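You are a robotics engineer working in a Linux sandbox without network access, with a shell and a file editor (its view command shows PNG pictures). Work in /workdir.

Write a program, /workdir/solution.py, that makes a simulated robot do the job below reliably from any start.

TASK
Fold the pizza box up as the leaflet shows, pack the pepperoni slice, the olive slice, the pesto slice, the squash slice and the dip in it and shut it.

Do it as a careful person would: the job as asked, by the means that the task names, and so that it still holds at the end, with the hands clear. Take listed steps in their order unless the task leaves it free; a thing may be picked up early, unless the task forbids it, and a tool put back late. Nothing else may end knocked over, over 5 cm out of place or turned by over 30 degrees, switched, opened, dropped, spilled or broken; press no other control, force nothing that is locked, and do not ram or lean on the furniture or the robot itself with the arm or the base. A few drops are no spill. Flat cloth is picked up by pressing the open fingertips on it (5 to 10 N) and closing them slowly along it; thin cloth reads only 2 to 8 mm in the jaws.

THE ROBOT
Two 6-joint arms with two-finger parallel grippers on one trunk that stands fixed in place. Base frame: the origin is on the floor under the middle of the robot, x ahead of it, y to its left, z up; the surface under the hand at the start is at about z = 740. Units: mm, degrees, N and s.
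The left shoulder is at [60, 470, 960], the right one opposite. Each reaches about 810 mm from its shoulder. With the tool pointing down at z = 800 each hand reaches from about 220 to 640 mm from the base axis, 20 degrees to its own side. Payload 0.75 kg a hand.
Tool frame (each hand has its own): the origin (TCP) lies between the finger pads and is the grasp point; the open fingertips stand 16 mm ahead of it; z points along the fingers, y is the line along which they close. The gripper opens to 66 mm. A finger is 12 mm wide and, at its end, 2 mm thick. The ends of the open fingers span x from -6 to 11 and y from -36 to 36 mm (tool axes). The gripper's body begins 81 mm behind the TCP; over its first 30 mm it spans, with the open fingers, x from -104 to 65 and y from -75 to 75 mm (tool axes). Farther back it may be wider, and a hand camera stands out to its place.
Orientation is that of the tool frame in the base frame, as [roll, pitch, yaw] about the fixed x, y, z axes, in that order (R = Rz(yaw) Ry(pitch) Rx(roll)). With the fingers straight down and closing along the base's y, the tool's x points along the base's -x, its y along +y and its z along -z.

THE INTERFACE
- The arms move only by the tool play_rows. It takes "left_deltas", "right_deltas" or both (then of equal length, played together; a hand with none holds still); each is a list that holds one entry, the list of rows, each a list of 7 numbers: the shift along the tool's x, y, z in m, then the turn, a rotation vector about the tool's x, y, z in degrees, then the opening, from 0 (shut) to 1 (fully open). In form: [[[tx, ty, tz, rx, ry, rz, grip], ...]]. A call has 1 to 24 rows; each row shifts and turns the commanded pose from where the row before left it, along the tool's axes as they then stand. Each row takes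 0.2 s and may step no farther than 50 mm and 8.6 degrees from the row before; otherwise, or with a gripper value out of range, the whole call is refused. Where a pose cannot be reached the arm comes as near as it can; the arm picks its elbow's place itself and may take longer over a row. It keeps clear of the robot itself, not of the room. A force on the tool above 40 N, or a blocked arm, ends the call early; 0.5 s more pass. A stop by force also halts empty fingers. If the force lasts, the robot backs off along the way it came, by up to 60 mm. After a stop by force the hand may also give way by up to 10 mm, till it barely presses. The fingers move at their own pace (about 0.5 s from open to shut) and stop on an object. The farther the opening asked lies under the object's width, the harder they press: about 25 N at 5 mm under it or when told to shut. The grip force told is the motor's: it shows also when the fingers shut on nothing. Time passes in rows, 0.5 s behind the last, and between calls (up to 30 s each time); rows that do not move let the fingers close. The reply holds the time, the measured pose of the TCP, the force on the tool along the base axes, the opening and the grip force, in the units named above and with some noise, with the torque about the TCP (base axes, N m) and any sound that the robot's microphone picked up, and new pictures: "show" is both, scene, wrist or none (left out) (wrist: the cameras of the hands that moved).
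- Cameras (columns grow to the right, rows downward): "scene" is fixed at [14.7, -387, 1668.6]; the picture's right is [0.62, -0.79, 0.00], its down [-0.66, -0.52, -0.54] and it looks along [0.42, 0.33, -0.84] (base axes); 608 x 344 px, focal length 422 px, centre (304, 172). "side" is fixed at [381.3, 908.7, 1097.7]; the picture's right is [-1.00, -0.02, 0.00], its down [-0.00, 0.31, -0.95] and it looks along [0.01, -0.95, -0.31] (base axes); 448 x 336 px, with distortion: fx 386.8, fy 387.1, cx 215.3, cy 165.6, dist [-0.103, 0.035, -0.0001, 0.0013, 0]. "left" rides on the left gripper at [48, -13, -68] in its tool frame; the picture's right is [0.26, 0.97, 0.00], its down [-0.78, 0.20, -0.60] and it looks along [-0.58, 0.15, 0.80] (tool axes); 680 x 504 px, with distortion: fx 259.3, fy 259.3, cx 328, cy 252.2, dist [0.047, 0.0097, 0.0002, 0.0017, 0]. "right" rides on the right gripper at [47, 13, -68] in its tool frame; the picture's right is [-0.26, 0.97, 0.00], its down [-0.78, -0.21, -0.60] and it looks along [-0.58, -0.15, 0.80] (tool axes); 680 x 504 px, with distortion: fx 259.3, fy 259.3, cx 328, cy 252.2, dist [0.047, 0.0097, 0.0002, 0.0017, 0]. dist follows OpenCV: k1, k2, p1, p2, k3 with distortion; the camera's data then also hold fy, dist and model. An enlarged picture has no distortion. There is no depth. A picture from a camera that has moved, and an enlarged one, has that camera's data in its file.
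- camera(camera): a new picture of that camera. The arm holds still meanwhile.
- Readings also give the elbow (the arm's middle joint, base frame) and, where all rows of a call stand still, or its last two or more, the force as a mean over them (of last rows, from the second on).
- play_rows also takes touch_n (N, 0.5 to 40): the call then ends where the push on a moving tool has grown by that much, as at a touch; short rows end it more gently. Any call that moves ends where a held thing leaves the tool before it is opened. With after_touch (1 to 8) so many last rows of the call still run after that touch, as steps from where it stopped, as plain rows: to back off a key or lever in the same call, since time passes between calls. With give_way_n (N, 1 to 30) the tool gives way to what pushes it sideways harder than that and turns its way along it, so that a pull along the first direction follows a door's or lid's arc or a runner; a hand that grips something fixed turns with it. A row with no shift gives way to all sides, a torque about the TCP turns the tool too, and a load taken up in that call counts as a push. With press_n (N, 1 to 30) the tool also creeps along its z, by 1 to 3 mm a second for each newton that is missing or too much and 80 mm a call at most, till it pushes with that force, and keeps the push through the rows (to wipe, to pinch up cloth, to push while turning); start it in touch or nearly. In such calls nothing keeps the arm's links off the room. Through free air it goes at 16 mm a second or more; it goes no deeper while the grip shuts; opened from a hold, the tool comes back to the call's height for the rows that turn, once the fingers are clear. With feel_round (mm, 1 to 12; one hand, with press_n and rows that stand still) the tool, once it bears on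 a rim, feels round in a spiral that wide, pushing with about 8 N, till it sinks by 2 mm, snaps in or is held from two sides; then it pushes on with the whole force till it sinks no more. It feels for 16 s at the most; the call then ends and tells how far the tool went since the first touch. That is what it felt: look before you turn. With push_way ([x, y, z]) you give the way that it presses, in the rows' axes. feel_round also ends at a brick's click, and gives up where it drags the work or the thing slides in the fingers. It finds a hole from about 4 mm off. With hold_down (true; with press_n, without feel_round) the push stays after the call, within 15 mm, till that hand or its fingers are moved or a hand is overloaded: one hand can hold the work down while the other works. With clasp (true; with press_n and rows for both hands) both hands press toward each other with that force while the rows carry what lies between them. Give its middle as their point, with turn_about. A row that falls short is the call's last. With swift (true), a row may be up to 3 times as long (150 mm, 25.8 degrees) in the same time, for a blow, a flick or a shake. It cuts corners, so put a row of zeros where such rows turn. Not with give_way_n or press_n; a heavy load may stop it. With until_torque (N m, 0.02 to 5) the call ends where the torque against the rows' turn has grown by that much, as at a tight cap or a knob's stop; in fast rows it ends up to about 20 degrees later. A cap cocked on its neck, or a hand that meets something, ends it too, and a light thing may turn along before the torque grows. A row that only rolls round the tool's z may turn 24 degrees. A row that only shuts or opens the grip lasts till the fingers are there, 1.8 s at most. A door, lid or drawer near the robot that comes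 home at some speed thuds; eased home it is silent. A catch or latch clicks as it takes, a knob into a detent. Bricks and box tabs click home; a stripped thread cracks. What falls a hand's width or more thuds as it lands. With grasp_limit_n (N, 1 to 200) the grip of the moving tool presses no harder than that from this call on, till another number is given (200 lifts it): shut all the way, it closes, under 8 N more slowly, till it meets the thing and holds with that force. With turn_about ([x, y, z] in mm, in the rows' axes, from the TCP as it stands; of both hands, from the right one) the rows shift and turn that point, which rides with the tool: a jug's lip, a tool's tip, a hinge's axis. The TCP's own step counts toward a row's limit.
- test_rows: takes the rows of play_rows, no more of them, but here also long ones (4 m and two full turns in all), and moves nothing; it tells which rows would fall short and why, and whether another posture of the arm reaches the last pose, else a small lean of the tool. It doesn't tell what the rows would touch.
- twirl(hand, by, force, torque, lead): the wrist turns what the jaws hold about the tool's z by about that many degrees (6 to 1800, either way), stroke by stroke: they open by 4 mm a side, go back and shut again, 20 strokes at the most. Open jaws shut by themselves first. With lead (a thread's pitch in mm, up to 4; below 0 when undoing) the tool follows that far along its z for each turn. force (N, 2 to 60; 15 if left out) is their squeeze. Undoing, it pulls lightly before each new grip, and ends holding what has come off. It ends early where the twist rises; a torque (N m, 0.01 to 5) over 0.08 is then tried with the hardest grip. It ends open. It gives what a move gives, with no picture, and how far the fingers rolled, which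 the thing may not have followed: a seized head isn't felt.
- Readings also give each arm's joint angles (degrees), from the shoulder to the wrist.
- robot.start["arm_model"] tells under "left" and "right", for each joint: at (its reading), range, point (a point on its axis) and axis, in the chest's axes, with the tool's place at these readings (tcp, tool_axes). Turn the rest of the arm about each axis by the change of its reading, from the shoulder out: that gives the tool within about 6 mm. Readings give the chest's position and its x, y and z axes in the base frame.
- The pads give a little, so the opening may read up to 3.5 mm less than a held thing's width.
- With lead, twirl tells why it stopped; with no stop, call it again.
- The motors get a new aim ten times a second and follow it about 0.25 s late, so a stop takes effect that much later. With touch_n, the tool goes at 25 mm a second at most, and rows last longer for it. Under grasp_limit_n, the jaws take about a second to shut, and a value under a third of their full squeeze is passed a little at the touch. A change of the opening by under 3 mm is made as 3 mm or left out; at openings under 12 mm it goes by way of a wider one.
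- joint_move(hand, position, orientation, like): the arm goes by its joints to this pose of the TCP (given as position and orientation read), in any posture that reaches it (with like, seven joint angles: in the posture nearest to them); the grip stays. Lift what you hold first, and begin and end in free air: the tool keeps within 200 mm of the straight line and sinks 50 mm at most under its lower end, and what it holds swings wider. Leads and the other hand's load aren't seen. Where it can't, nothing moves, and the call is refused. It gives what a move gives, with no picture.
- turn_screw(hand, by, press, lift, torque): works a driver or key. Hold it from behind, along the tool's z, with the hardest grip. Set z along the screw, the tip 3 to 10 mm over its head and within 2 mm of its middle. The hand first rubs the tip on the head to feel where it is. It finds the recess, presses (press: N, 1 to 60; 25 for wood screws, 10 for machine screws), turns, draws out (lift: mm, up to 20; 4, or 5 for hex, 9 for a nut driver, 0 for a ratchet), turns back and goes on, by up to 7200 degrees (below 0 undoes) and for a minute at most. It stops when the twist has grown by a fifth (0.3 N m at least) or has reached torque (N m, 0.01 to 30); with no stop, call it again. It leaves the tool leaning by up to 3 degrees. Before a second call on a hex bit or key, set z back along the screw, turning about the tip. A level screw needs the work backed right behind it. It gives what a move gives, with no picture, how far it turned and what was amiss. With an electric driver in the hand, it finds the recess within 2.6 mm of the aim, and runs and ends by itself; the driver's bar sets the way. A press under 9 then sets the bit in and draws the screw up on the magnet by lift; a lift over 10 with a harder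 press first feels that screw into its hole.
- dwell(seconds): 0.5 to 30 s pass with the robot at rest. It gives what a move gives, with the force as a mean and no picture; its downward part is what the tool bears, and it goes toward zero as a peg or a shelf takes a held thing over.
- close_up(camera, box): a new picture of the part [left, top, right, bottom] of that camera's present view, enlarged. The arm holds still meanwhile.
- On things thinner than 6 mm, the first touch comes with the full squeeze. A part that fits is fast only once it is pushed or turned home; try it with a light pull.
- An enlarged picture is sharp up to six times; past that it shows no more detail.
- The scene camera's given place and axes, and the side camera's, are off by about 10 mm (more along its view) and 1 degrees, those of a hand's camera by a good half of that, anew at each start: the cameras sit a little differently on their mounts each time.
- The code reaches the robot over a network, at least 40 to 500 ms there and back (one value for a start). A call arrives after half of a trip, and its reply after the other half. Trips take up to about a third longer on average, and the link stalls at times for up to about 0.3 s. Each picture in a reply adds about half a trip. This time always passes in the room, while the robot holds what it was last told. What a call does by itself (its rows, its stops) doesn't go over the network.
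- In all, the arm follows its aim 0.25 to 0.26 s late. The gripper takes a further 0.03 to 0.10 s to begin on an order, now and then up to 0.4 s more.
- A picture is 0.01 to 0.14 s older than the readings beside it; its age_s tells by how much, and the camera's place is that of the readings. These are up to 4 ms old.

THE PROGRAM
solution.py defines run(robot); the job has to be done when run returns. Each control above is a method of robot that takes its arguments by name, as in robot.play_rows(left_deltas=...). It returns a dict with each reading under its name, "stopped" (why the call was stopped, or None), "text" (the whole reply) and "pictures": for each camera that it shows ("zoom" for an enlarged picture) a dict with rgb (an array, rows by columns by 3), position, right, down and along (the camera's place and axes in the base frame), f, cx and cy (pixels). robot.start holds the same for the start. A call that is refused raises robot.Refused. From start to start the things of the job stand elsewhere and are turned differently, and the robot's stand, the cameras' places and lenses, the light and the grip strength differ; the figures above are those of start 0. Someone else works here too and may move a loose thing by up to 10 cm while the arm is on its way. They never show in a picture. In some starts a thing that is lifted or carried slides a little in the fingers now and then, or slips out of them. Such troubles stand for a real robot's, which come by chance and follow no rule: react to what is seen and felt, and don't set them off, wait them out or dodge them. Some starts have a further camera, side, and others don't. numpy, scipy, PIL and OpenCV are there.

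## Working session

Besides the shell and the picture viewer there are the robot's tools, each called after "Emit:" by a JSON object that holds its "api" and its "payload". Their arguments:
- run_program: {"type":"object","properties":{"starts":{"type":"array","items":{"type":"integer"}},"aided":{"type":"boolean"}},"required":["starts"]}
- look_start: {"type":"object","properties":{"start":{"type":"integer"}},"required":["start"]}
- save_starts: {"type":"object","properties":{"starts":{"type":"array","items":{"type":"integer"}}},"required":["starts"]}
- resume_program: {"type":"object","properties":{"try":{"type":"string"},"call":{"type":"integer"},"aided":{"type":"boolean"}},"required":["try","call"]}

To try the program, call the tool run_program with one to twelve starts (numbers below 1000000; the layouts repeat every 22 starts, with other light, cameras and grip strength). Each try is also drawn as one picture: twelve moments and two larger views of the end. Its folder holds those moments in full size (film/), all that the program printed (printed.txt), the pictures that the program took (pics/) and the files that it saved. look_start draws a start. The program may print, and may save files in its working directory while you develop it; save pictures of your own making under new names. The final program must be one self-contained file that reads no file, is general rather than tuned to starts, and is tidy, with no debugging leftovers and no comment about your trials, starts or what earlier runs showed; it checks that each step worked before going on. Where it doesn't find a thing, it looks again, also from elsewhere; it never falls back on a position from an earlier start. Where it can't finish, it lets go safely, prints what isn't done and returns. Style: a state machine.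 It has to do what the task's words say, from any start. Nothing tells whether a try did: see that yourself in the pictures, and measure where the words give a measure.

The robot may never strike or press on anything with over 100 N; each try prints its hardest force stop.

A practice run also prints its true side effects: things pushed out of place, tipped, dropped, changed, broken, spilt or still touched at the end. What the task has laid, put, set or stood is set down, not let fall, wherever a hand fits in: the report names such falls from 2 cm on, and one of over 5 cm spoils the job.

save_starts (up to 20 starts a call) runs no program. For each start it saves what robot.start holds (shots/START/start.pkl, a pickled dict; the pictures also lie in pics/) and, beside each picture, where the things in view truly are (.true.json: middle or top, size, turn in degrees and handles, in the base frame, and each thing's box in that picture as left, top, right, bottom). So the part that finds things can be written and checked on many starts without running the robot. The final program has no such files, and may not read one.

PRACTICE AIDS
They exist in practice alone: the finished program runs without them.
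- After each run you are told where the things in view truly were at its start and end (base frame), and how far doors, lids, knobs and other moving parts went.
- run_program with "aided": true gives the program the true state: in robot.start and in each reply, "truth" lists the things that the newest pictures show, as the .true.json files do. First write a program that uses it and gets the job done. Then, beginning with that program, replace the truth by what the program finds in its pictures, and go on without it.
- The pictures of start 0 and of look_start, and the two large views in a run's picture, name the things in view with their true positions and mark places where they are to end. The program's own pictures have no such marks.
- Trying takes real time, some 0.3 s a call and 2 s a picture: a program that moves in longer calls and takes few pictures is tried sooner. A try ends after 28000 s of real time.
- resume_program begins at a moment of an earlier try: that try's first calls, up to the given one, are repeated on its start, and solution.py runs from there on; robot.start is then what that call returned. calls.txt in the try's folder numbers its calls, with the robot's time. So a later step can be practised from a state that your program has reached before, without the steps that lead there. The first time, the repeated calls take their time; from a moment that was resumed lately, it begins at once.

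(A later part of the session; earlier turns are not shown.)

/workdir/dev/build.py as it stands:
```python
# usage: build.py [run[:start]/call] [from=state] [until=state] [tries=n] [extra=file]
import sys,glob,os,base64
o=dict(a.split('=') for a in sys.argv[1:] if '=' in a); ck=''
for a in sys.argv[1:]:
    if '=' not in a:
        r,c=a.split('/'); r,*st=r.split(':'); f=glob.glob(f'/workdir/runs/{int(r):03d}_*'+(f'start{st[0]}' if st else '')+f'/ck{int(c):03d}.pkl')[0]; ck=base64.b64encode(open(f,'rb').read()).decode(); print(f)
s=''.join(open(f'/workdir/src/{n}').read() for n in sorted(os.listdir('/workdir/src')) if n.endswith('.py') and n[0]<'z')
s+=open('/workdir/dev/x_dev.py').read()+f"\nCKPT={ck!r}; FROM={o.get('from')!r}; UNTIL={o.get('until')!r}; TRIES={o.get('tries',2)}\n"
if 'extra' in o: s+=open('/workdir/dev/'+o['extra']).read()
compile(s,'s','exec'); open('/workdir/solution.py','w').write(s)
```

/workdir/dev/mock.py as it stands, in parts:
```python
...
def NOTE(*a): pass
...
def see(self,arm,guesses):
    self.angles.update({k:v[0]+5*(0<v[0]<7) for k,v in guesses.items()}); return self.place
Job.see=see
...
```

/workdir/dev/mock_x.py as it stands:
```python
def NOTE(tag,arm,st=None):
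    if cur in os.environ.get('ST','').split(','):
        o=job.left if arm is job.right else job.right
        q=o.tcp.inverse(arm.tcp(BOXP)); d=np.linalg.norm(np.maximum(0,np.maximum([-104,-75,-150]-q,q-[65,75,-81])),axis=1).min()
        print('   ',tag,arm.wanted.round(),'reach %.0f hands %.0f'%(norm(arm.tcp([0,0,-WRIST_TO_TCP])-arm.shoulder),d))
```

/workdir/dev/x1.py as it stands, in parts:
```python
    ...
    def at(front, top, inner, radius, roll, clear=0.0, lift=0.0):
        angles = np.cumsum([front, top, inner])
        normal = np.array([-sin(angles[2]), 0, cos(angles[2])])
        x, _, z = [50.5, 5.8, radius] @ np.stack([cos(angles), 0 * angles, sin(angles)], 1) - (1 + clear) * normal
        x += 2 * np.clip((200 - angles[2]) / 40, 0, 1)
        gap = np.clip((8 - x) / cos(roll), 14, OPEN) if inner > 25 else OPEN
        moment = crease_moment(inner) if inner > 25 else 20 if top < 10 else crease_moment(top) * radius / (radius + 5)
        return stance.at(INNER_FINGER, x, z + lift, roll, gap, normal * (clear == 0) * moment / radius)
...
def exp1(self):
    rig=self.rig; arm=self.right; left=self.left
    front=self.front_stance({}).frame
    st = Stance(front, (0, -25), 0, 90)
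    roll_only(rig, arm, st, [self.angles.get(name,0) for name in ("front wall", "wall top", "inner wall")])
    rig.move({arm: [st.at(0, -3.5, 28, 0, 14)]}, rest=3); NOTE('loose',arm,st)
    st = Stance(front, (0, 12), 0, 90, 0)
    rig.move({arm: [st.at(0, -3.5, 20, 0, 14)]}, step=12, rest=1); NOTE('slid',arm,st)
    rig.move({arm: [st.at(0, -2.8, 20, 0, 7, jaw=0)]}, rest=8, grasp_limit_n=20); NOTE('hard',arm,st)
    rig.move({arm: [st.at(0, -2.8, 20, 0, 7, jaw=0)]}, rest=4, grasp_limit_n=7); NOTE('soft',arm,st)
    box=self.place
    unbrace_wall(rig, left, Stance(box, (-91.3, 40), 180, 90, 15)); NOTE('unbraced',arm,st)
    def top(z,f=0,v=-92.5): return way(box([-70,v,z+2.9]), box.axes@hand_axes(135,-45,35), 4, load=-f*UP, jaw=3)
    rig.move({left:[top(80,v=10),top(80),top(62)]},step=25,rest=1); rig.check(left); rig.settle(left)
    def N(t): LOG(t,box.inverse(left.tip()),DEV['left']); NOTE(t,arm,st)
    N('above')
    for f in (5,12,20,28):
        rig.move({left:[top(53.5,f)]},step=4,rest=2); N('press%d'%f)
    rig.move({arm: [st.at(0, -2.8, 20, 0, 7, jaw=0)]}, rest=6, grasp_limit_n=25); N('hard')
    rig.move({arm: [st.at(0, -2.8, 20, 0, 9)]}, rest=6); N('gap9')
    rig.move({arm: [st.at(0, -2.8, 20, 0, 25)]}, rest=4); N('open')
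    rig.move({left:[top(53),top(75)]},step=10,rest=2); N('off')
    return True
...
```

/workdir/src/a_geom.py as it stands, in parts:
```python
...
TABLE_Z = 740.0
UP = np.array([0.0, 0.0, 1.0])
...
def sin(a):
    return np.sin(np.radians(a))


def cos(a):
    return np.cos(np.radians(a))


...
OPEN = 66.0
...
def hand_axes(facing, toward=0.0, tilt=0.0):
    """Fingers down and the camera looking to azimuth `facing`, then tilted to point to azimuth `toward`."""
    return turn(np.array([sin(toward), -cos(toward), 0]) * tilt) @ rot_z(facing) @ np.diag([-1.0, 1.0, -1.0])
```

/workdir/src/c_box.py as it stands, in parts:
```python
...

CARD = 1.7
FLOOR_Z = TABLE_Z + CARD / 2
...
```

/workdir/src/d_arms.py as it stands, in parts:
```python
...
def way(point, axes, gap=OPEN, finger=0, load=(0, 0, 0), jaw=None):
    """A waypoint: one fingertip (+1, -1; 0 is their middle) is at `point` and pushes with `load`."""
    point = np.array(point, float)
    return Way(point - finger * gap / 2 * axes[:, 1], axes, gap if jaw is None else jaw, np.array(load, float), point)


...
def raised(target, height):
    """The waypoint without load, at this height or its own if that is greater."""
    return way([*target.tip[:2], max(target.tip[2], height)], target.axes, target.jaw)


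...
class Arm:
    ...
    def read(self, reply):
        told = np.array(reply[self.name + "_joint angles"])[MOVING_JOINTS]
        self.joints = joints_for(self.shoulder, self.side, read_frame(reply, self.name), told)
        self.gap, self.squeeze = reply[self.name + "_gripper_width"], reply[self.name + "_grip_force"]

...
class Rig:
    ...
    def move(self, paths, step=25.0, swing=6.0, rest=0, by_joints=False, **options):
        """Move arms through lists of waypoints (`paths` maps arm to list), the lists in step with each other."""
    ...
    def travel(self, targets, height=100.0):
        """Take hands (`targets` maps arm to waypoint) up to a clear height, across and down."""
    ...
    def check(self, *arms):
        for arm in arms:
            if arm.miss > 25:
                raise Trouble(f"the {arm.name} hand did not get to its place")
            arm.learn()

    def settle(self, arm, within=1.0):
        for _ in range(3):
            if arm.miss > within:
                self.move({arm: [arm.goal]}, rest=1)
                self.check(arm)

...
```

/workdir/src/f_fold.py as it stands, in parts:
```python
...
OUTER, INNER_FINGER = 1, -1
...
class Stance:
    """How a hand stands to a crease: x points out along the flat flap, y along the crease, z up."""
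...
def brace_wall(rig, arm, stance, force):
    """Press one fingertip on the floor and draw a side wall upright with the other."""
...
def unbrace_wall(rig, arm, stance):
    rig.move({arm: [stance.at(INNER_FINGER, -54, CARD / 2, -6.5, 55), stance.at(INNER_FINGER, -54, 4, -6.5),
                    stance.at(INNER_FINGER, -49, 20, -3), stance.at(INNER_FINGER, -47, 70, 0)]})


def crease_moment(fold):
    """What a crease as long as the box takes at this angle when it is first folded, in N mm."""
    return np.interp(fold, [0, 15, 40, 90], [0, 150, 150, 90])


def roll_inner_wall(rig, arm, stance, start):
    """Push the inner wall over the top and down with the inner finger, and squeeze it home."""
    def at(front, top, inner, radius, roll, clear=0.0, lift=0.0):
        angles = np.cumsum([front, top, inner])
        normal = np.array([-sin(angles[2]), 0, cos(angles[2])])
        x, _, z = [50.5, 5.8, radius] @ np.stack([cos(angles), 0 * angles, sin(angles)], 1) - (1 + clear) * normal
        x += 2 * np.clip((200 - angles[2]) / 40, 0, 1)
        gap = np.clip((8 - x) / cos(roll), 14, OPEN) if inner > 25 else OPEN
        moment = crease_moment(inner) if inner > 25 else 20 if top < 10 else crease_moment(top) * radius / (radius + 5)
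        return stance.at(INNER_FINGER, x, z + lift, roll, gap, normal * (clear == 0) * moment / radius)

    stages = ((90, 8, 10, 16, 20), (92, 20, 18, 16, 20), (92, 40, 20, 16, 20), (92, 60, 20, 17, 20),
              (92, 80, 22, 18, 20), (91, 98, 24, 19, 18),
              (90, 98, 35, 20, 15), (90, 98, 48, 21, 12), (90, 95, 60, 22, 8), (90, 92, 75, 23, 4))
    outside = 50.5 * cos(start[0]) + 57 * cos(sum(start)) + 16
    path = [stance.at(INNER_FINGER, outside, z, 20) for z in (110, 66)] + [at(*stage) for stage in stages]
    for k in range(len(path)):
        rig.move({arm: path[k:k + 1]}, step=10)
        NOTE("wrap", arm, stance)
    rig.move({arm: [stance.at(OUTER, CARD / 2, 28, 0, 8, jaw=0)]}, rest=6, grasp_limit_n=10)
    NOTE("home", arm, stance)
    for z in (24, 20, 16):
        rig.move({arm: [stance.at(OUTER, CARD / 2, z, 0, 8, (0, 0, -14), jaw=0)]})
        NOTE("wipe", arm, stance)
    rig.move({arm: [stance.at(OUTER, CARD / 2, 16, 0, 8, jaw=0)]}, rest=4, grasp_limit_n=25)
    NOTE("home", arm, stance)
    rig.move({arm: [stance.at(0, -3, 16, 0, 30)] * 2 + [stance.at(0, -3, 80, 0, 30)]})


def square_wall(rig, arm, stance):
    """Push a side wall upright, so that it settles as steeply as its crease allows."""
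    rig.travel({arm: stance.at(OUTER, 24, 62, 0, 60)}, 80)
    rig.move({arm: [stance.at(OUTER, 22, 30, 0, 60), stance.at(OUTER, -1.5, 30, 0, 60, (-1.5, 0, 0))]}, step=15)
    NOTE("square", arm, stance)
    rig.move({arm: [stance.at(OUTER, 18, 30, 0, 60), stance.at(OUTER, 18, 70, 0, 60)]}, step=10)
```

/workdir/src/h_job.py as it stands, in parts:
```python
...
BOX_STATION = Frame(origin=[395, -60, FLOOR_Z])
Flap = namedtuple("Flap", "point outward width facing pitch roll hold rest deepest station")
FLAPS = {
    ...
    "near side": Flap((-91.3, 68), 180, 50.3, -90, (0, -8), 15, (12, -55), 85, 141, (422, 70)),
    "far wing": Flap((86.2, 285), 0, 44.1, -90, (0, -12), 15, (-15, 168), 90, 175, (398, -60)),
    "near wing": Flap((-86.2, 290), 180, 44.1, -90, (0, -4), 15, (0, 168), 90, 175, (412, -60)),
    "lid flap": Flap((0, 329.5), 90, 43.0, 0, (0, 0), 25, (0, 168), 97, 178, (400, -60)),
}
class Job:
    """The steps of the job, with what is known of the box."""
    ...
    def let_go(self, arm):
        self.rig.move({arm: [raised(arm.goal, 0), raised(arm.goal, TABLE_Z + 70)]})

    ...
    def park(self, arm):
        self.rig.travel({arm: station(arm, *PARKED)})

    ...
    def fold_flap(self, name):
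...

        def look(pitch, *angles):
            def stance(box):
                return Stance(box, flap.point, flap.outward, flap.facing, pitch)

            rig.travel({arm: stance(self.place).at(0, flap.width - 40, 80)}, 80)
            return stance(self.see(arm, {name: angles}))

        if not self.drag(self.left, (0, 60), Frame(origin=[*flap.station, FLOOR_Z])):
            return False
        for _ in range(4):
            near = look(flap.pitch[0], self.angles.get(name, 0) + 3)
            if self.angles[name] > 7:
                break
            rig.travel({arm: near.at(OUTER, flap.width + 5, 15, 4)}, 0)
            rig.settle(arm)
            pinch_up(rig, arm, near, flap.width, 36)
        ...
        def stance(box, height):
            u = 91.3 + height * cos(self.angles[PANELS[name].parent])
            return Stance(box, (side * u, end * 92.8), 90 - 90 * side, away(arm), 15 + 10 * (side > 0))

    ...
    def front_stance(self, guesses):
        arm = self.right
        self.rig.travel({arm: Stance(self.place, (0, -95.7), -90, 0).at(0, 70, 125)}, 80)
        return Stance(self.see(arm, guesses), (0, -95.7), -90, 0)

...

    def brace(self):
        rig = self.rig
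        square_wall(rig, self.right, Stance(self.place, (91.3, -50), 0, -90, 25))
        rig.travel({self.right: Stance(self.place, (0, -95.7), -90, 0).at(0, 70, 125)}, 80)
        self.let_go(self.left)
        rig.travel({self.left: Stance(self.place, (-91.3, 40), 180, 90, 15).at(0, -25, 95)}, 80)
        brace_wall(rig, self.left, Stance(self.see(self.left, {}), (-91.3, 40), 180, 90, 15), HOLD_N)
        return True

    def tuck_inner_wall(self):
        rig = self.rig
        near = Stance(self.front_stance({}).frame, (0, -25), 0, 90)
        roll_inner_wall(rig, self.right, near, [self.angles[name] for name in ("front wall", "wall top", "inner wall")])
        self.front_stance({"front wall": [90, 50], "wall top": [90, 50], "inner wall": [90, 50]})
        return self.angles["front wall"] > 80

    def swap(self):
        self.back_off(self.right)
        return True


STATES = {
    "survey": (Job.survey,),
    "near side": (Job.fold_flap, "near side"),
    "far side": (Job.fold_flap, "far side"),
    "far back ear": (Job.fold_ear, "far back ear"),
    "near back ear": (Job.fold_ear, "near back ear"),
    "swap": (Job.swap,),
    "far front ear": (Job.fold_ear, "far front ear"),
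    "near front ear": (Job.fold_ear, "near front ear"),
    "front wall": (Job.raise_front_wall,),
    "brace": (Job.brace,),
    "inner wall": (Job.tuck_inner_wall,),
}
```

```bash
cd /workdir/dev; sed -i "s/def N(t): LOG(t,box.inverse(left.tip()),DEV\['left'\]); NOTE(t,arm,st)/def N(t): NOTE(t+'L',left); NOTE(t,arm,st)/" x1.py; for f in "135,-45,35" "90,-45,35" "90,-20,35" "100,0,35"; do sed "s/135,-45,35/$f/" x1.py > /tmp/x.py; echo $f; ST="inner wall" X=/tmp/x.py python3 mock.py 0 -5 | grep -E "press5L|inner wall"; done
```

```text
135,-45,35
    press5L [  66.   35.   96.  -38.   19. -126.] reach 448 hands 0
inner wall      True miss=0 reachr=568 q6=172 q5=11 xmin=201 xmax=520 zmin=69 hands=0 rows=136 reachl=450
90,-45,35
    press5L [  66.   35.   96.  -38.   19. -172.] reach 448 hands 0
inner wall      True miss=0 reachr=568 q6=174 q5=11 xmin=207 xmax=520 zmin=69 hands=0 rows=132 reachl=450
90,-20,35
    press5L [  71.   40.   87.  -45.   39. -167.] reach 479 hands 7
inner wall      True miss=0 reachr=568 q6=173 q5=27 xmin=197 xmax=520 zmin=69 hands=7 rows=133 reachl=481
100,0,35
    press5L [  73.   46.   74.  -41.   56. -164.] reach 517 hands 6
inner wall      True miss=0 reachr=568 q6=174 q5=35 xmin=195 xmax=520 zmin=69 hands=6 rows=134 reachl=519
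```

```bash
cd /workdir/dev; sed -i "s/135,-45,35/-90,-5,30/; s/(0, 12), 0, 90, 0/(0, 20), 0, 90, 0/; s/z+2.9/z+1/; s/v=-92.5/v=-91/" x1.py; ST="inner wall" X=x1.py python3 mock.py 0 -5 | grep -E "press5L|inner wall|near side"; python3 build.py 28/291 extra=x1.py
```

```text
near side       False miss=0 reachl=435 q6=120 q5=23 xmin=198 xmax=512 zmin=35 hands=26 rows=157 reachr=530
    press5L [ 71.  45.  74. -35.  53.   1.] reach 517 hands 10
inner wall      True miss=0 reachr=574 q6=174 q5=11 xmin=176 xmax=528 zmin=69 hands=10 rows=157 reachl=518
/workdir/runs/028_start8/ck291.pkl
```

Emit:
{"api": "resume_program", "payload": {"try": "028_start8", "call": 291, "aided": true}}

```text
start 8: the program ran to its end; ended at 677 s after 21 calls; force stops 0; side effects: pizza front is still touched; pizza inner is still touched; picture: runs/035_start8/film.png
truly, at the start (base frame, mm): pizza box middle [355.0, 49.0, 741.0], turned 3.0 degrees; pepperoni slice middle [326.0, -290.0, 759.0], turned -89.0 degrees; pizza box inside top [355.0, 50.0, 742.0], turned 3.0 degrees; olive slice middle [332.0, -380.0, 759.0], turned -88.0 degrees; pesto slice middle [434.0, -284.0, 759.0], turned -84.0 degrees; squash slice middle [440.0, -374.0, 759.0], turned -88.0 degrees; dip middle [539.0, -323.0, 760.0], turned -87.0 degrees; pizza box left front ear middle [245.0, -78.0, 741.0], turned to -0.0 degrees (shut 90.0, open 0.0); pizza box front wall middle [361.0, -72.0, 741.0], turned to -0.0 degrees (shut 90.0, open 0.0); pizza box left side middle [239.0, 44.0, 741.0], turned to 0.0 degrees (shut 90.0, open 0.0); pizza box wall top middle [362.0, -100.0, 741.0], turned to -0.0 degrees (shut 90.0, open 0.0); pizza box inner wall middle [363.0, -128.0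, 741.0], turned to -0.0 degrees (shut 90.0, open 0.0); pizza box right front ear middle [477.0, -68.0, 741.0], turned to -0.0 degrees (shut 90.0, open 0.0); pizza box right side middle [472.0, 54.0, 741.0], turned to 0.0 degrees (shut 90.0, open 0.0); pizza box left back ear middle [234.0, 164.0, 741.0], turned to 0.0 degrees (shut 90.0, open 0.0); pizza box back wall middle [350.0, 170.0, 741.0], turned to -0.0 degrees (shut 90.0, open 0.0)
truly, at the end (base frame, mm): pizza box middle [418.0, 67.0, 741.0], turned 2.0 degrees; pepperoni slice middle [326.0, -290.0, 759.0], turned -89.0 degrees; pizza box inside top [418.0, 69.0, 743.0], turned 2.0 degrees; olive slice middle [332.0, -380.0, 759.0], turned -88.0 degrees; pesto slice middle [434.0, -284.0, 759.0], turned -84.0 degrees; squash slice middle [440.0, -374.0, 759.0], turned -88.0 degrees; dip middle [539.0, -323.0, 760.0], turned -87.0 degrees; pizza box inner wall middle [421.0, -23.0, 769.0], turned to 109.6 degrees (shut 90.0, open 0.0); pizza box front wall middle [421.0, -28.0, 767.0], turned to 89.9 degrees (shut 90.0, open 0.0); pizza box wall top middle [421.0, -25.0, 793.0], turned to 70.5 degrees (shut 90.0, open 0.0); pizza box right front ear middle [484.0, -24.0, 768.0], turned to 89.6 degrees (shut 90.0, open 0.0); pizza box left front ear middle [360.0, -27.0, 766.0], turned to 89.6 degrees (shut 90.0, open 0.0); pizza box left side middle [328.0, 65.0, 767.0], turned to 91.6 degrees (shut 90.0, open 0.0); pizza box left back ear middle [353.0, 161.0, 766.0], turned to 84.5 degrees (shut 90.0, open 0.0); pizza box right side middle [510.0, 70.0, 767.0], turned to 88.5 degrees (shut 90.0, open 0.0); pizza box back wall middle [415.0, 188.0, 741.0], turned to 0.1 degrees (shut 90.0, open 0.0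)
truly, parts that move: pizza box left front ear turns from 90 (shut) to 0 (open) degrees: -0 at the start, -0 to 91.4 on the way, 89.6 at the end; pizza box front wall turns from 90 (shut) to 0 (open) degrees: -0 at the start, -0 to 90.7 on the way, 89.9 at the end; pizza box left side turns from 90 (shut) to 0 (open) degrees: 0 at the start, 0 to 91.7 on the way, 91.6 at the end; pizza box wall top turns from 90 (shut) to 0 (open) degrees: -0 at the start, -0 to 79 on the way, 70.5 at the end; pizza box inner wall turns from 90 (shut) to 0 (open) degrees: -0 at the start, -0 to 109.6 on the way, 109.6 at the end; pizza box right front ear turns from 90 (shut) to 0 (open) degrees: -0 at the start, -0 to 96.6 on the way, 89.6 at the end; pizza box right side turns from 90 (shut) to 0 (open) degrees: 0 at the start, 0 to 88.5 on the way, 88.5 at the end; pizza box left back ear turns from 90 (shut) to 0 (open) degrees: 0 at the start, 0 to 84.5 on the way, 84.5 at the end
EXC inner wall Trouble('a move was cut short: out of reach')
calls 312 nbe=84.5 ns=91.6 iw=109.6 wt=70.5 fw=89.9 nfe=89.6 fbe=84.1 ffe=89.6 fs=88.5
```

```bash
cd /workdir; cat $(ls -d runs/* | tail -1)/log.txt | cut -c1-230 | sed 's/nbe=[0-9.]* //; s/fbe=[0-9.]* //'
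```

```text
[291] STATE inner wall t=641
[293]  see r 46 47 [402.   66.9] -0.3 fs=78 ns=80 ffe=90 nfe=91 iw=10 wt=5 fw=43 | T ([404.0, 65.0], 0.0, 0) nbe=84.5 ns=91.7 iw=8.6 wt=6.5 fw=43.2 nfe=91.4 fbe=84.1 ffe=90
[305]   wrap o [16.1  2.6 26.2] i [-9.3  3.  28. ] miss [ 5.4  2.8 -0.3] gap 25.5 3.6 F [-7. -4.  2.] | ns=91.5 iw=90.6 wt=79 fw=89 nfe=89.6 ffe=89.6
[306]   home o [ 2.3 -0.1 28.8] i [-9.9 -0.1 28.8] miss [-0.6 -0.1  0.8] gap 12.2 7.9 F [ 0. -1.  6.] | ns=91.6 iw=93.9 wt=74.7 fw=89.2 nfe=89.6 ffe=89.8
[307]   loose o [ 2.6  0.1 28.5] i [-11.9   0.1  28.5] miss [-1.1  0.1  0.5] gap 14.5 2.4 F [-1. -2.  3.] | ns=91.7 iw=91.3 wt=72.8 fw=88.8 nfe=89.6 ffe=89.5
[308]   slid o [-2.9 -9.2 17.2] i [-15.5  -9.5  17.1] miss [-5.7 -9.3 -2.8] gap 12.6 2.9 F [-17. -18.   3.] | ns=91.7 iw=100.4 wt=72.6 fw=89.5 nfe=89.6 ffe=90 fs=88.3
[309]   hard o [-4.  -8.  17.2] i [-11.1  -8.2  17.2] miss [-4.7 -8.1 -2.8] gap 7.1 18.8 F [-14. -15.  -1.] | ns=91.7 iw=109.2 wt=71 fw=89.9 nfe=89.6 ffe=89.7 fs=88.5
[310]   soft o [-4.  -8.  17.2] i [-11.1  -8.2  17.2] miss [-4.7 -8.1 -2.8] gap 7.1 18.6 F [-13. -14.  -0.] | ns=91.7 iw=109.2 wt=70.9 fw=89.9 nfe=89.6 ffe=89.6 fs=88.5
[311]   unbraced o [-0.3 -3.  17.6] i [-7.4 -3.2 17.6] miss [-1.1 -3.1 -2.4] gap 7.1 18.8 F [ -8. -11.   1.] | ns=91.7 iw=109.4 wt=70.7 fw=89.9 nfe=89.6 ffe=89.6 fs=88.5
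[312]   TEXT ['left hand out of reach, approached as far as the arm can: row 11 (row 11: joint 6 at its end (1 is at the shoulder); short by 2.0 mm and 5.0 degrees)']
[312] [('run', 1159), ('exp1', 1207), ('move', 553), ('play', 570)] Trouble('a move was cut short: out of reach')
[312] lag [[-0.12, -0.95, -0.41, 0.23, 0.06, -0.24], [0.09, 0.73, 0.34, 0.13, 0.19, 0.14]] [[-0.03, -0.96, -0.14, 0.06, -0.48, -0.17], [0.07, 0.64, 0.39, 0.14, 0.13, 0.16]]
```

```bash
cd /workdir/dev; python3 - <<'E'
s=open('x1.py').read()
s=s.replace("rig.move({left:[top(80,v=10),top(80),top(62)]},step=25,rest=1)","rig.move({left:[way(box([-40,90,100]),left.goal.axes),way(box([-40,90,100]),top(0).axes)]},by_joints=True,swing=8); rig.move({left:[top(80,v=10),top(80),top(62)]},step=25,rest=1)")
s=s.replace("    rig.move({arm: [st.at(0, -2.8, 20, 0, 7, jaw=0)]}, rest=4, grasp_limit_n=7); NOTE('soft',arm,st)\n","")
s=s.replace("box=self.place\n    unbrace_wall(rig, left, Stance(box, (-91.3, 40), 180, 90, 15)); NOTE('unbraced',arm,st)","box=self.place\n    unbrace_wall(rig, left, Stance(box, (-91.3, 40), 180, 90, 15)); NOTE('unbraced',arm,st)")
s=s.replace("    def N(t)","    box=self.see(left,{'front wall':[90],'wall top':[70],'inner wall':[110]}) if 0 else box\n    def N(t)")
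open('x1.py','w').write(s)
E
sed -i 's/def top(z,f=0,v=-91): return way(box(\[-70/def top(z,f=0,v=-89): return way(box([-62/' x1.py; ST="inner wall" X=x1.py python3 mock.py 0 -5 | grep -E "press5L|inner wall"; python3 build.py 28/291 extra=x1.py
```

```text
    press5L [ 70.  45.  74. -35.  53.   0.] reach 517 hands 2
inner wall      True miss=0 reachr=574 q6=128 q5=36 xmin=211 xmax=528 zmin=69 hands=2 rows=151 reachl=519
/workdir/runs/028_start8/ck291.pkl
```

Emit:
{"api": "resume_program", "payload": {"try": "028_start8", "call": 291, "aided": true}}

```text
start 8: the program ran to its end; ended at 701 s after 33 calls; force stops 0; side effects: none; picture: runs/036_start8/film.png
truly, at the start (base frame, mm): pizza box middle [355.0, 49.0, 741.0], turned 3.0 degrees; pepperoni slice middle [326.0, -290.0, 759.0], turned -89.0 degrees; pizza box inside top [355.0, 50.0, 742.0], turned 3.0 degrees; olive slice middle [332.0, -380.0, 759.0], turned -88.0 degrees; pesto slice middle [434.0, -284.0, 759.0], turned -84.0 degrees; squash slice middle [440.0, -374.0, 759.0], turned -88.0 degrees; dip middle [539.0, -323.0, 760.0], turned -87.0 degrees; pizza box left front ear middle [245.0, -78.0, 741.0], turned to -0.0 degrees (shut 90.0, open 0.0); pizza box front wall middle [361.0, -72.0, 741.0], turned to -0.0 degrees (shut 90.0, open 0.0); pizza box left side middle [239.0, 44.0, 741.0], turned to 0.0 degrees (shut 90.0, open 0.0); pizza box wall top middle [362.0, -100.0, 741.0], turned to -0.0 degrees (shut 90.0, open 0.0); pizza box inner wall middle [363.0, -128.0, 741.0], turned to -0.0 degrees (shut 90.0, open 0.0); pizza box right front ear middle [477.0, -68.0, 741.0], turned to -0.0 degrees (shut 90.0, open 0.0); pizza box right side middle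 [472.0, 54.0, 741.0], turned to 0.0 degrees (shut 90.0, open 0.0); pizza box left back ear middle [234.0, 164.0, 741.0], turned to 0.0 degrees (shut 90.0, open 0.0); pizza box back wall middle [350.0, 170.0, 741.0], turned to -0.0 degrees (shut 90.0, open 0.0)
truly, at the end (base frame, mm): pizza box middle [422.0, 66.0, 741.0], turned 0.0 degrees; pepperoni slice middle [326.0, -290.0, 759.0], turned -89.0 degrees; pizza box inside top [422.0, 67.0, 743.0], turned 0.0 degrees; olive slice middle [332.0, -380.0, 759.0], turned -88.0 degrees; pesto slice middle [434.0, -284.0, 759.0], turned -84.0 degrees; squash slice middle [440.0, -374.0, 759.0], turned -88.0 degrees; dip middle [539.0, -323.0, 760.0], turned -87.0 degrees; pizza box front wall middle [423.0, -30.0, 767.0], turned to 89.5 degrees (shut 90.0, open 0.0); pizza box inner wall middle [423.0, -24.0, 767.0], turned to 86.0 degrees (shut 90.0, open 0.0); pizza box wall top middle [423.0, -27.0, 792.0], turned to 93.1 degrees (shut 90.0, open 0.0); pizza box right front ear middle [485.0, -26.0, 767.0], turned to 89.6 degrees (shut 90.0, open 0.0); pizza box left front ear middle [361.0, -27.0, 766.0], turned to 89.6 degrees (shut 90.0, open 0.0); pizza box left side middle [331.0, 65.0, 767.0], turned to 91.3 degrees (shut 90.0, open 0.0); pizza box right side middle [514.0, 67.0, 767.0], turned to 89.6 degrees (shut 90.0, open 0.0); pizza box right back ear middle [485.0, 162.0, 767.0], turned to 84.1 degrees (shut 90.0, open 0.0); pizza box left back ear middle [358.0, 161.0, 766.0], turned to 84.5 degrees (shut 90.0, open 0.0)
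truly, parts that move: pizza box left front ear turns from 90 (shut) to 0 (open) degrees: -0 at the start, -0 to 91.4 on the way, 89.6 at the end; pizza box front wall turns from 90 (shut) to 0 (open) degrees: -0 at the start, -0 to 90.7 on the way, 89.5 at the end; pizza box left side turns from 90 (shut) to 0 (open) degrees: 0 at the start, 0 to 91.7 on the way, 91.3 at the end; pizza box wall top turns from 90 (shut) to 0 (open) degrees: -0 at the start, -0 to 93.1 on the way, 93.1 at the end; pizza box inner wall turns from 90 (shut) to 0 (open) degrees: -0 at the start, -0 to 109.8 on the way, 86 at the end; pizza box right front ear turns from 90 (shut) to 0 (open) degrees: -0 at the start, -0 to 96.6 on the way, 89.6 at the end; pizza box right side turns from 90 (shut) to 0 (open) degrees: 0 at the start, 0 to 89.6 on the way, 89.6 at the end; pizza box left back ear turns from 90 (shut) to 0 (open) degrees: 0 at the start, 0 to 84.5 on the way, 84.5 at the end
calls 324 nbe=84.5 ns=91.3 iw=86 wt=93.1 fw=89.5 nfe=89.6 fbe=84.1 ffe=89.6 fs=89.6
```

```bash
cd /workdir; cat $(ls -d runs/* | tail -1)/log.txt | cut -c1-230 | sed 's/nbe=[0-9.]* //; s/fbe=[0-9.]* //' | tail -n +3
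```

```text
[305]   wrap o [16.9  3.3 26. ] i [-9.4  3.8 27.7] miss [ 5.7  3.6 -0.6] gap 26.4 3.3 F [-8. -5.  2.] | ns=91.5 iw=91.4 wt=78.5 fw=89 nfe=89.6 ffe=89.7
[306]   home o [ 2.3 -0.6 28.1] i [-9.4 -0.6 28.1] miss [-0.4 -0.6  0.1] gap 11.7 6.5 F [3. 2. 6.] | ns=91.6 iw=95.8 wt=74.3 fw=89.3 nfe=89.6 ffe=89.9
[307]   loose o [ 2.4 -0.4 28. ] i [-10.9  -0.4  27.9] miss [-0.8 -0.4 -0.1] gap 13.3 4.1 F [-10. -16.   2.] | ns=91.7 iw=94.3 wt=72.5 fw=89 nfe=89.6 ffe=89.6
[308]   slid o [-2.8 -8.5 17.5] i [-15.7  -8.7  17.5] miss [-5.7 -8.6 -2.5] gap 12.9 2.9 F [-16. -19.   3.] | ns=91.7 iw=100 wt=72.3 fw=89.3 nfe=89.6 ffe=89.8 fs=88.3
[309]   hard o [-4.1 -7.6 17.5] i [-11.1  -7.8  17.5] miss [-4.8 -7.7 -2.5] gap 7.0 23.3 F [3. 6. 0.] | ns=91.7 iw=109.2 wt=71 fw=89.9 nfe=89.6 ffe=89.6 fs=88.5
[310]   unbraced o [-1.6 -3.2 17.6] i [-8.6 -3.4 17.5] miss [-2.3 -3.3 -2.4] gap 7.0 22.9 F [3. 5. 0.] | ns=91.7 iw=109.5 wt=70.7 fw=89.9 nfe=89.6 ffe=89.6 fs=88.5
[316]   aboveL [339.3 -20.2 801. ] miss [-0.2  1.6 -2.9] gap 3.7 0.0 F [-2.  3.  5.] | ns=91.6 iw=109.8 wt=70.3 fw=89.9 nfe=89.6 ffe=89.6 fs=88.5
[316]   above o [ 0.6  0.5 17.7] i [-6.4  0.4 17.7] miss [-0.1  0.4 -2.3] gap 7.0 22.8 F [1. 2. 0.] | ns=91.6 iw=109.8 wt=70.3 fw=89.9 nfe=89.6 ffe=89.6 fs=88.5
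[317]   press5L [340.  -21.2 796.1] miss [0.5 0.6 0.7] gap 3.2 0.0 F [-2.  5. 11.] | ns=91.6 iw=109.8 wt=70.4 fw=89.9 nfe=89.6 ffe=89.6 fs=88.5
[317]   press5 o [ 0.8  0.7 17.7] i [-6.2  0.6 17.7] miss [ 0.1  0.6 -2.3] gap 7.0 23.2 F [-0.  1. -0.] | ns=91.6 iw=109.8 wt=70.4 fw=89.9 nfe=89.6 ffe=89.6 fs=88.5
[318]   press12L [339.5 -21.2 795.5] miss [0.  0.5 0.2] gap 2.2 0.0 F [ 2. -6. 15.] | ns=91.6 iw=109.8 wt=70.4 fw=89.9 nfe=89.6 ffe=89.6 fs=88.5
[318]   press12 o [ 0.9  0.8 17.6] i [-6.1  0.7 17.6] miss [ 0.2  0.7 -2.4] gap 7.0 23.2 F [ 1.  1. -0.] | ns=91.6 iw=109.8 wt=70.4 fw=89.9 nfe=89.6 ffe=89.6 fs=88.5
[319]   press20L [339.2 -21.2 795.2] miss [-0.3  0.6 -0.2] gap 1.5 0.0 F [ 0.  1. 22.] | ns=91.6 iw=109.7 wt=70.5 fw=89.9 nfe=89.6 ffe=89.6 fs=88.5
[319]   press20 o [ 0.9  0.8 17.6] i [-6.1  0.7 17.6] miss [ 0.2  0.7 -2.4] gap 7.0 22.5 F [ 1.  0. -0.] | ns=91.6 iw=109.7 wt=70.5 fw=89.9 nfe=89.6 ffe=89.6 fs=88.5
[320]   press28L [338.9 -21.3 794.9] miss [-0.6  0.5 -0.5] gap 0.9 0.2 F [  4. -11.  31.] | ns=91.6 iw=109 wt=71.2 fw=89.9 nfe=89.6 ffe=89.6 fs=88.5
[320]   press28 o [ 1.   0.9 17.6] i [-6.   0.8 17.6] miss [ 0.3  0.8 -2.4] gap 7.0 22.7 F [ 2.  2. -1.] | ns=91.6 iw=109 wt=71.2 fw=89.9 nfe=89.6 ffe=89.6 fs=88.5
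[321]   hardL [338.9 -20.9 794.8] miss [-0.6  0.8 -0.6] gap 1.0 0.0 F [ 1. -2. 30.] | ns=91.5 iw=107 wt=73.3 fw=90.2 nfe=89.7 ffe=89.7 fs=88.6
[321]   hard o [ 0.9  0.8 17.6] i [-6.1  0.7 17.6] miss [ 0.2  0.7 -2.4] gap 7.0 23.4 F [ 1.  1. -1.] | ns=91.5 iw=107 wt=73.3 fw=90.2 nfe=89.7 ffe=89.7 fs=88.6
[322]   TEXT ['heard: click, click']
[322]   gap9L [338.8 -19.6 792.9] miss [-0.7  2.2 -2.4] gap 1.0 0.1 F [ 3. -5. 29.] | ns=91.3 iw=87.7 wt=91.5 fw=90.6 nfe=90.9 ffe=90.1 fs=89.4
[322]   gap9 o [ 1.8  0.4 17.7] i [-8.1  0.4 17.7] miss [-0.4  0.4 -2.3] gap 9.9 0.1 F [-7. -9.  1.] | ns=91.3 iw=87.7 wt=91.5 fw=90.6 nfe=90.9 ffe=90.1 fs=89.4
[323]   openL [338.8 -19.4 792.8] miss [-0.7  2.3 -2.6] gap 0.9 0.1 F [ 2. -5. 30.] | ns=91.3 iw=86.3 wt=93.1 fw=90.6 nfe=90.9 ffe=90.1 fs=89.6
[323]   open o [ 9.6  1.  17.6] i [-15.2   0.9  17.5] miss [ 0.   1.  -2.5] gap 24.8 0.0 F [ 2.  2. -1.] | ns=91.3 iw=86.3 wt=93.1 fw=90.6 nfe=90.9 ffe=90.1 fs=89.6
[324]   offL [341.3 -22.4 818.7] miss [ 1.8 -0.7  1.9] gap 3.7 0.0 F [ 2. -1. -8.] | ns=91.3 iw=86 wt=93.1 fw=89.5 nfe=89.6 ffe=89.6 fs=89.6
[324]   off o [ 9.6  0.9 17.7] i [-15.2   0.8  17.6] miss [ 0.   0.9 -2.4] gap 24.8 0.1 F [ 2.  2. -0.] | ns=91.3 iw=86 wt=93.1 fw=89.5 nfe=89.6 ffe=89.6 fs=89.6
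[324] END inner wall True ns=91.3 iw=86 wt=93.1 fw=89.5 nfe=89.6 ffe=89.6 fs=89.6 ([422.0, 66.0], 0.0, 0)
[324] lag [[0.08, -1.24, -0.23, -0.37, -0.03, 0.2], [0.08, 0.72, 0.33, 0.13, 0.19, 0.14]] [[-0.03, -0.96, -0.14, 0.06, -0.48, -0.17], [0.07, 0.64, 0.39, 0.14, 0.13, 0.16]]
```

```bash
cd /workdir
python3 - <<'E'
s=open('src/f_fold.py').read()
a=s.index('def roll_inner_wall'); b=s.index('def square_wall')
s=s[:a]+'''def roll_inner_wall(rig, arm, stance, start):
    """Push the inner wall over the top and down with the inner finger, and squeeze it against the front wall."""
    def at(front, top, inner, radius, roll):
        angles = np.cumsum([front, top, inner])
        normal = np.array([-sin(angles[2]), 0, cos(angles[2])])
        x, _, z = [50.5, 5.8, radius] @ np.stack([cos(angles), 0 * angles, sin(angles)], 1) - normal
        x += 2 * np.clip((200 - angles[2]) / 40, 0, 1)
        gap = np.clip((8 - x) / cos(roll), 14, OPEN) if inner > 25 else OPEN
        moment = crease_moment(inner) if inner > 25 else 20 if top < 10 else crease_moment(top) * radius / (radius + 5)
        return stance.at(INNER_FINGER, x, z, roll, gap, normal * moment / radius)

    stages = ((90, 8, 10, 16, 20), (92, 20, 18, 16, 20), (92, 40, 20, 16, 20), (92, 60, 20, 17, 20),
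              (92, 80, 22, 18, 20), (91, 98, 24, 19, 18),
              (90, 98, 35, 20, 15), (90, 98, 48, 21, 12), (90, 95, 60, 22, 8), (90, 92, 75, 23, 4))
    outside = 50.5 * cos(start[0]) + 57 * cos(sum(start)) + 16
    path = [stance.at(INNER_FINGER, outside, z, 20) for z in (110, 66)] + [at(*stage) for stage in stages]
    for target in path:
        rig.move({arm: [target]}, step=10)
    NOTE("wrap", arm, stance)
    rig.move({arm: [double_wall(stance, 0)]}, rest=8, grasp_limit_n=20)
    NOTE("home", arm, stance)


def double_wall(stance, jaw):
    """The waypoint at which the fingers lie either side of the doubled front wall."""
    return stance.at(0, -2.9, 26, 0, max(jaw, 7), jaw=jaw)


'''+s[b:]
open('src/f_fold.py','w').write(s)
h=open('src/h_job.py').read()
a=h.index('    def brace(self)'); b=h.index('    def swap(self)')
h=h[:a]+'''    def tuck_inner_wall(self):
        rig, left, right = self.rig, self.left, self.right
        square_wall(rig, right, Stance(self.place, (91.3, -50), 0, -90, 25))
        rig.travel({right: Stance(self.place, (0, -95.7), -90, 0).at(0, 70, 125)}, 80)
        self.let_go(left)
        rig.travel({left: Stance(self.place, (-91.3, 40), 180, 90, 15).at(0, -25, 95)}, 80)
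        side = Stance(self.see(left, {}), (-91.3, 40), 180, 90, 15)
        brace_wall(rig, left, side, 22)
        front = Stance(self.front_stance({"near side": [91]}).frame, (0, 12), 0, 90)
        roll_inner_wall(rig, right, front, [self.angles[name] for name in DOUBLE_WALL])
        unbrace_wall(rig, left, side)
        self.angles.update({"front wall": 90, "wall top": 72, "inner wall": 108, "far side": 89, "near side": 91})
        self.press_tabs_home(front)
        rig.move({right: [double_wall(front, 30), raised(double_wall(front, 30), TABLE_Z + 80)]})
        self.park(left)
        self.front_stance({"front wall": [90, 50], "wall top": [90, 45], "inner wall": [90, 60]})
        return self.angles["front wall"] > 84

    def press_tabs_home(self, front):
        """Press on the squeezed wall's top and ease the squeeze, till the tabs click into their slots."""
        rig, left, right = self.rig, self.left, self.right

        def top(box, v, z, force=0.0):
            return way(box([-68, v, z]), box.axes @ hand_axes(-90, -5, 30), 4, load=-force * UP, jaw=3)

        clear = self.place([-40, 90, 100])
        rig.move({left: [way(clear, left.goal.axes), way(clear, top(self.place, 0, 0).axes)]}, swing=8, by_joints=True)
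        rig.move({left: [top(self.place, -10, 100)]}, rest=1)
        rig.check(left)
        box = self.see(left, {})
        for v, force in ((-91, 24), (-93, 30), (-88, 30)):
            rig.move({left: [top(box, v, 85), top(box, v, 63)]}, rest=1)
            rig.settle(left)
            heard = rig.move({left: [top(box, v, 54.5), top(box, v, 54.5, force)]}, step=4, rest=2)["text"]
            NOTE("press", left)
            heard += rig.move({right: [double_wall(front, 10)]}, rest=6)["text"]
            NOTE("eased", right, front)
            rig.move({left: [top(box, v, 54.5), top(box, v, 70)]}, step=10)
            if "click" in heard:
                break
            rig.move({right: [double_wall(front, 0)]}, rest=6, grasp_limit_n=25)
        rig.move({left: [top(box, -10, 100)]})

'''+h[b:]
h=h.replace('''    "brace": (Job.brace,),\n''','')
h=h.replace('''    "inner wall": (Job.tuck_inner_wall,),\n''','''    "inner wall": (Job.tuck_inner_wall,),
    "near wing": (Job.fold_flap, "near wing"),
    "far wing": (Job.fold_flap, "far wing"),
    "lid flap": (Job.fold_flap, "lid flap"),
''')
h=h.replace('''"far wing": Flap((86.2, 285), 0, 44.1, -90, (0, -12), 15, (-15, 168), 90, 175, (398, -60)),''','''"far wing": Flap((86.2, 285), 0, 44.1, -90, (0, -12), 15, (-15, 168), 87, 170, (398, -65)),''')
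h=h.replace('''(0, 168), 90, 175, (412, -60)),''','''(-5, 168), 87, 170, (412, -65)),''').replace('''(0, 168), 97, 178, (400, -60)),''','''(0, 168), 68, 140, (398, -65)),''')
h=h.replace('Flap = namedtuple','DOUBLE_WALL = ("front wall", "wall top", "inner wall")\nFlap = namedtuple')
open('src/h_job.py','w').write(h)
c=open('src/c_box.py').read().replace('CARD = 1.7','CARD = 2.4'); open('src/c_box.py','w').write(c)
m=open('dev/mock.py').read().replace("v[0]+5*(0<v[0]<7)","v[0]+5*(0<v[0]<7)+10*(v[0]>60)"); open('dev/mock.py','w').write(m)
E
cd dev; python3 mock.py 0 0 | tail -5
```

```text
front wall      True miss=0 reachr=571 q6=139 q5=33 xmin=258 xmax=509 zmin=33 hands=14 rows=107
inner wall      True miss=0 reachr=585 q6=128 q5=35 xmin=205 xmax=562 zmin=59 hands=0 rows=294 reachl=517
near wing       True miss=0 reachl=368 q6=135 q5=18 xmin=200 xmax=515 zmin=36 hands=17 rows=95 reachr=582
far wing        True miss=0 reachl=542 q6=136 q5=43 xmin=247 xmax=611 zmin=36 hands=30 rows=83 reachr=568
lid flap        True miss=0 reachl=482 q6=135 q5=35 xmin=308 xmax=563 zmin=36 hands=84 rows=92 reachr=577
```

```bash
cd /workdir; sed -i 's/self.drag(self.left, (0, 60), Frame(origin/self.drag(self.left, (0, 40), Frame(origin/' src/h_job.py; cat > dev/lg.sh <<'E'
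#!/bin/bash
# lg.sh [run-dir-glob] [keep-regex of angle names] : compact log
d=${1:-$(ls -d /workdir/runs/* | tail -1)}; [ -d "$d" ] || d=$(ls -d /workdir/runs/$1* | tail -1)
python3 - "$d" "${2:-}" <<'P'
import sys,re
keep=sys.argv[2].split(',') if sys.argv[2] else None
for l in open(sys.argv[1]+'/log.txt'):
    l=l.rstrip()
    if '] lag' in l: continue
    if keep and ' END ' not in l: l=re.sub(r'\b(\w+)=-?[\d.]+ ?',lambda m:m.group(0) if m.group(1) in keep+['t'] else '',l)
    print(re.sub(r' +',' ',l).replace('[ ','[').replace(' ]',']')[:240])
P
E
chmod +x dev/lg.sh; cd dev; python3 build.py 24/281 from="inner wall" tries=1
```

```text
/workdir/runs/024_start8/ck281.pkl
```

Emit:
{"api": "resume_program", "payload": {"try": "024_start8", "call": 281, "aided": true}}

```text
start 8: the program ran to its end; ended at 801 s after 87 calls; force stops 0; side effects: none; picture: runs/037_start8/film.png
truly, at the start (base frame, mm): pizza box middle [355.0, 49.0, 741.0], turned 3.0 degrees; pepperoni slice middle [326.0, -290.0, 759.0], turned -89.0 degrees; pizza box inside top [355.0, 50.0, 742.0], turned 3.0 degrees; olive slice middle [332.0, -380.0, 759.0], turned -88.0 degrees; pesto slice middle [434.0, -284.0, 759.0], turned -84.0 degrees; squash slice middle [440.0, -374.0, 759.0], turned -88.0 degrees; dip middle [539.0, -323.0, 760.0], turned -87.0 degrees; pizza box left front ear middle [245.0, -78.0, 741.0], turned to -0.0 degrees (shut 90.0, open 0.0); pizza box front wall middle [361.0, -72.0, 741.0], turned to -0.0 degrees (shut 90.0, open 0.0); pizza box left side middle [239.0, 44.0, 741.0], turned to 0.0 degrees (shut 90.0, open 0.0); pizza box wall top middle [362.0, -100.0, 741.0], turned to -0.0 degrees (shut 90.0, open 0.0); pizza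 box inner wall middle [363.0, -128.0, 741.0], turned to -0.0 degrees (shut 90.0, open 0.0); pizza box right front ear middle [477.0, -68.0, 741.0], turned to -0.0 degrees (shut 90.0, open 0.0); pizza box right side middle [472.0, 54.0, 741.0], turned to 0.0 degrees (shut 90.0, open 0.0); pizza box left back ear middle [234.0, 164.0, 741.0], turned to 0.0 degrees (shut 90.0, open 0.0); pizza box back wall middle [350.0, 170.0, 741.0], turned to -0.0 degrees (shut 90.0, open 0.0)
truly, at the end (base frame, mm): pizza box middle [419.0, -69.0, 741.0], turned -1.0 degrees; pepperoni slice middle [326.0, -290.0, 759.0], turned -89.0 degrees; pizza box inside top [419.0, -68.0, 743.0], turned -1.0 degrees; olive slice middle [332.0, -380.0, 759.0], turned -88.0 degrees; pesto slice middle [434.0, -284.0, 759.0], turned -84.0 degrees; squash slice middle [440.0, -374.0, 759.0], turned -88.0 degrees; dip middle [539.0, -323.0, 760.0], turned -87.0 degrees; pizza box left lid wing middle [316.0, 174.0, 741.0], turned to 0.1 degrees (shut 90.0, open 0.0); pizza box wall top middle [417.0, -162.0, 792.0], turned to 90.9 degrees (shut 90.0, open 0.0); pizza box lid middle [423.0, 168.0, 741.0], turned to 0.0 degrees (shut 90.0, open 0.0); pizza box inner wall middle [417.0, -159.0, 767.0], turned to 88.3 degrees (shut 90.0, open 0.0); pizza box lid flap middle [426.0, 280.0, 741.0], turned to 0.1 degrees (shut 90.0, open 0.0); pizza box front wall middle [417.0, -165.0, 767.0], turned to 89.4 degrees (shut 90.0, open 0.0); pizza box left front ear middle [355.0, -161.0, 767.0], turned to 89.6 degrees (shut 90.0, open 0.0); pizza box left side middle [327.0, -67.0, 767.0], turned to 89.4 degrees (shut 90.0, open 0.0); pizza box right front ear middle [479.0, -163.0, 767.0], turned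 to 89.6 degrees (shut 90.0, open 0.0)
truly, parts that move: pizza box left front ear turns from 90 (shut) to 0 (open) degrees: -0 at the start, -0 to 91.6 on the way, 89.6 at the end; pizza box front wall turns from 90 (shut) to 0 (open) degrees: -0 at the start, -0 to 90.7 on the way, 89.4 at the end; pizza box left side turns from 90 (shut) to 0 (open) degrees: 0 at the start, 0 to 91.7 on the way, 89.4 at the end; pizza box wall top turns from 90 (shut) to 0 (open) degrees: -0 at the start, -0 to 90.9 on the way, 90.9 at the end; pizza box inner wall turns from 90 (shut) to 0 (open) degrees: -0 at the start, -0 to 109.9 on the way, 88.3 at the end; pizza box right front ear turns from 90 (shut) to 0 (open) degrees: -0 at the start, -0 to 96.6 on the way, 89.6 at the end; pizza box right side turns from 90 (shut) to 0 (open) degrees: 0 at the start, 0 to 91.7 on the way, 89.4 at the end; pizza box left back ear turns from 90 (shut) to 0 (open) degrees: 0 at the start, 0 to 84.5 on the way, 84.5 at the end
FAILED near wing
calls 368 nbe=84.5 iw=88.3 fbe=84.1 wt=90.9 ns=89.4 fs=89.4 fw=89.4 ffe=89.6 nfe=89.6
```

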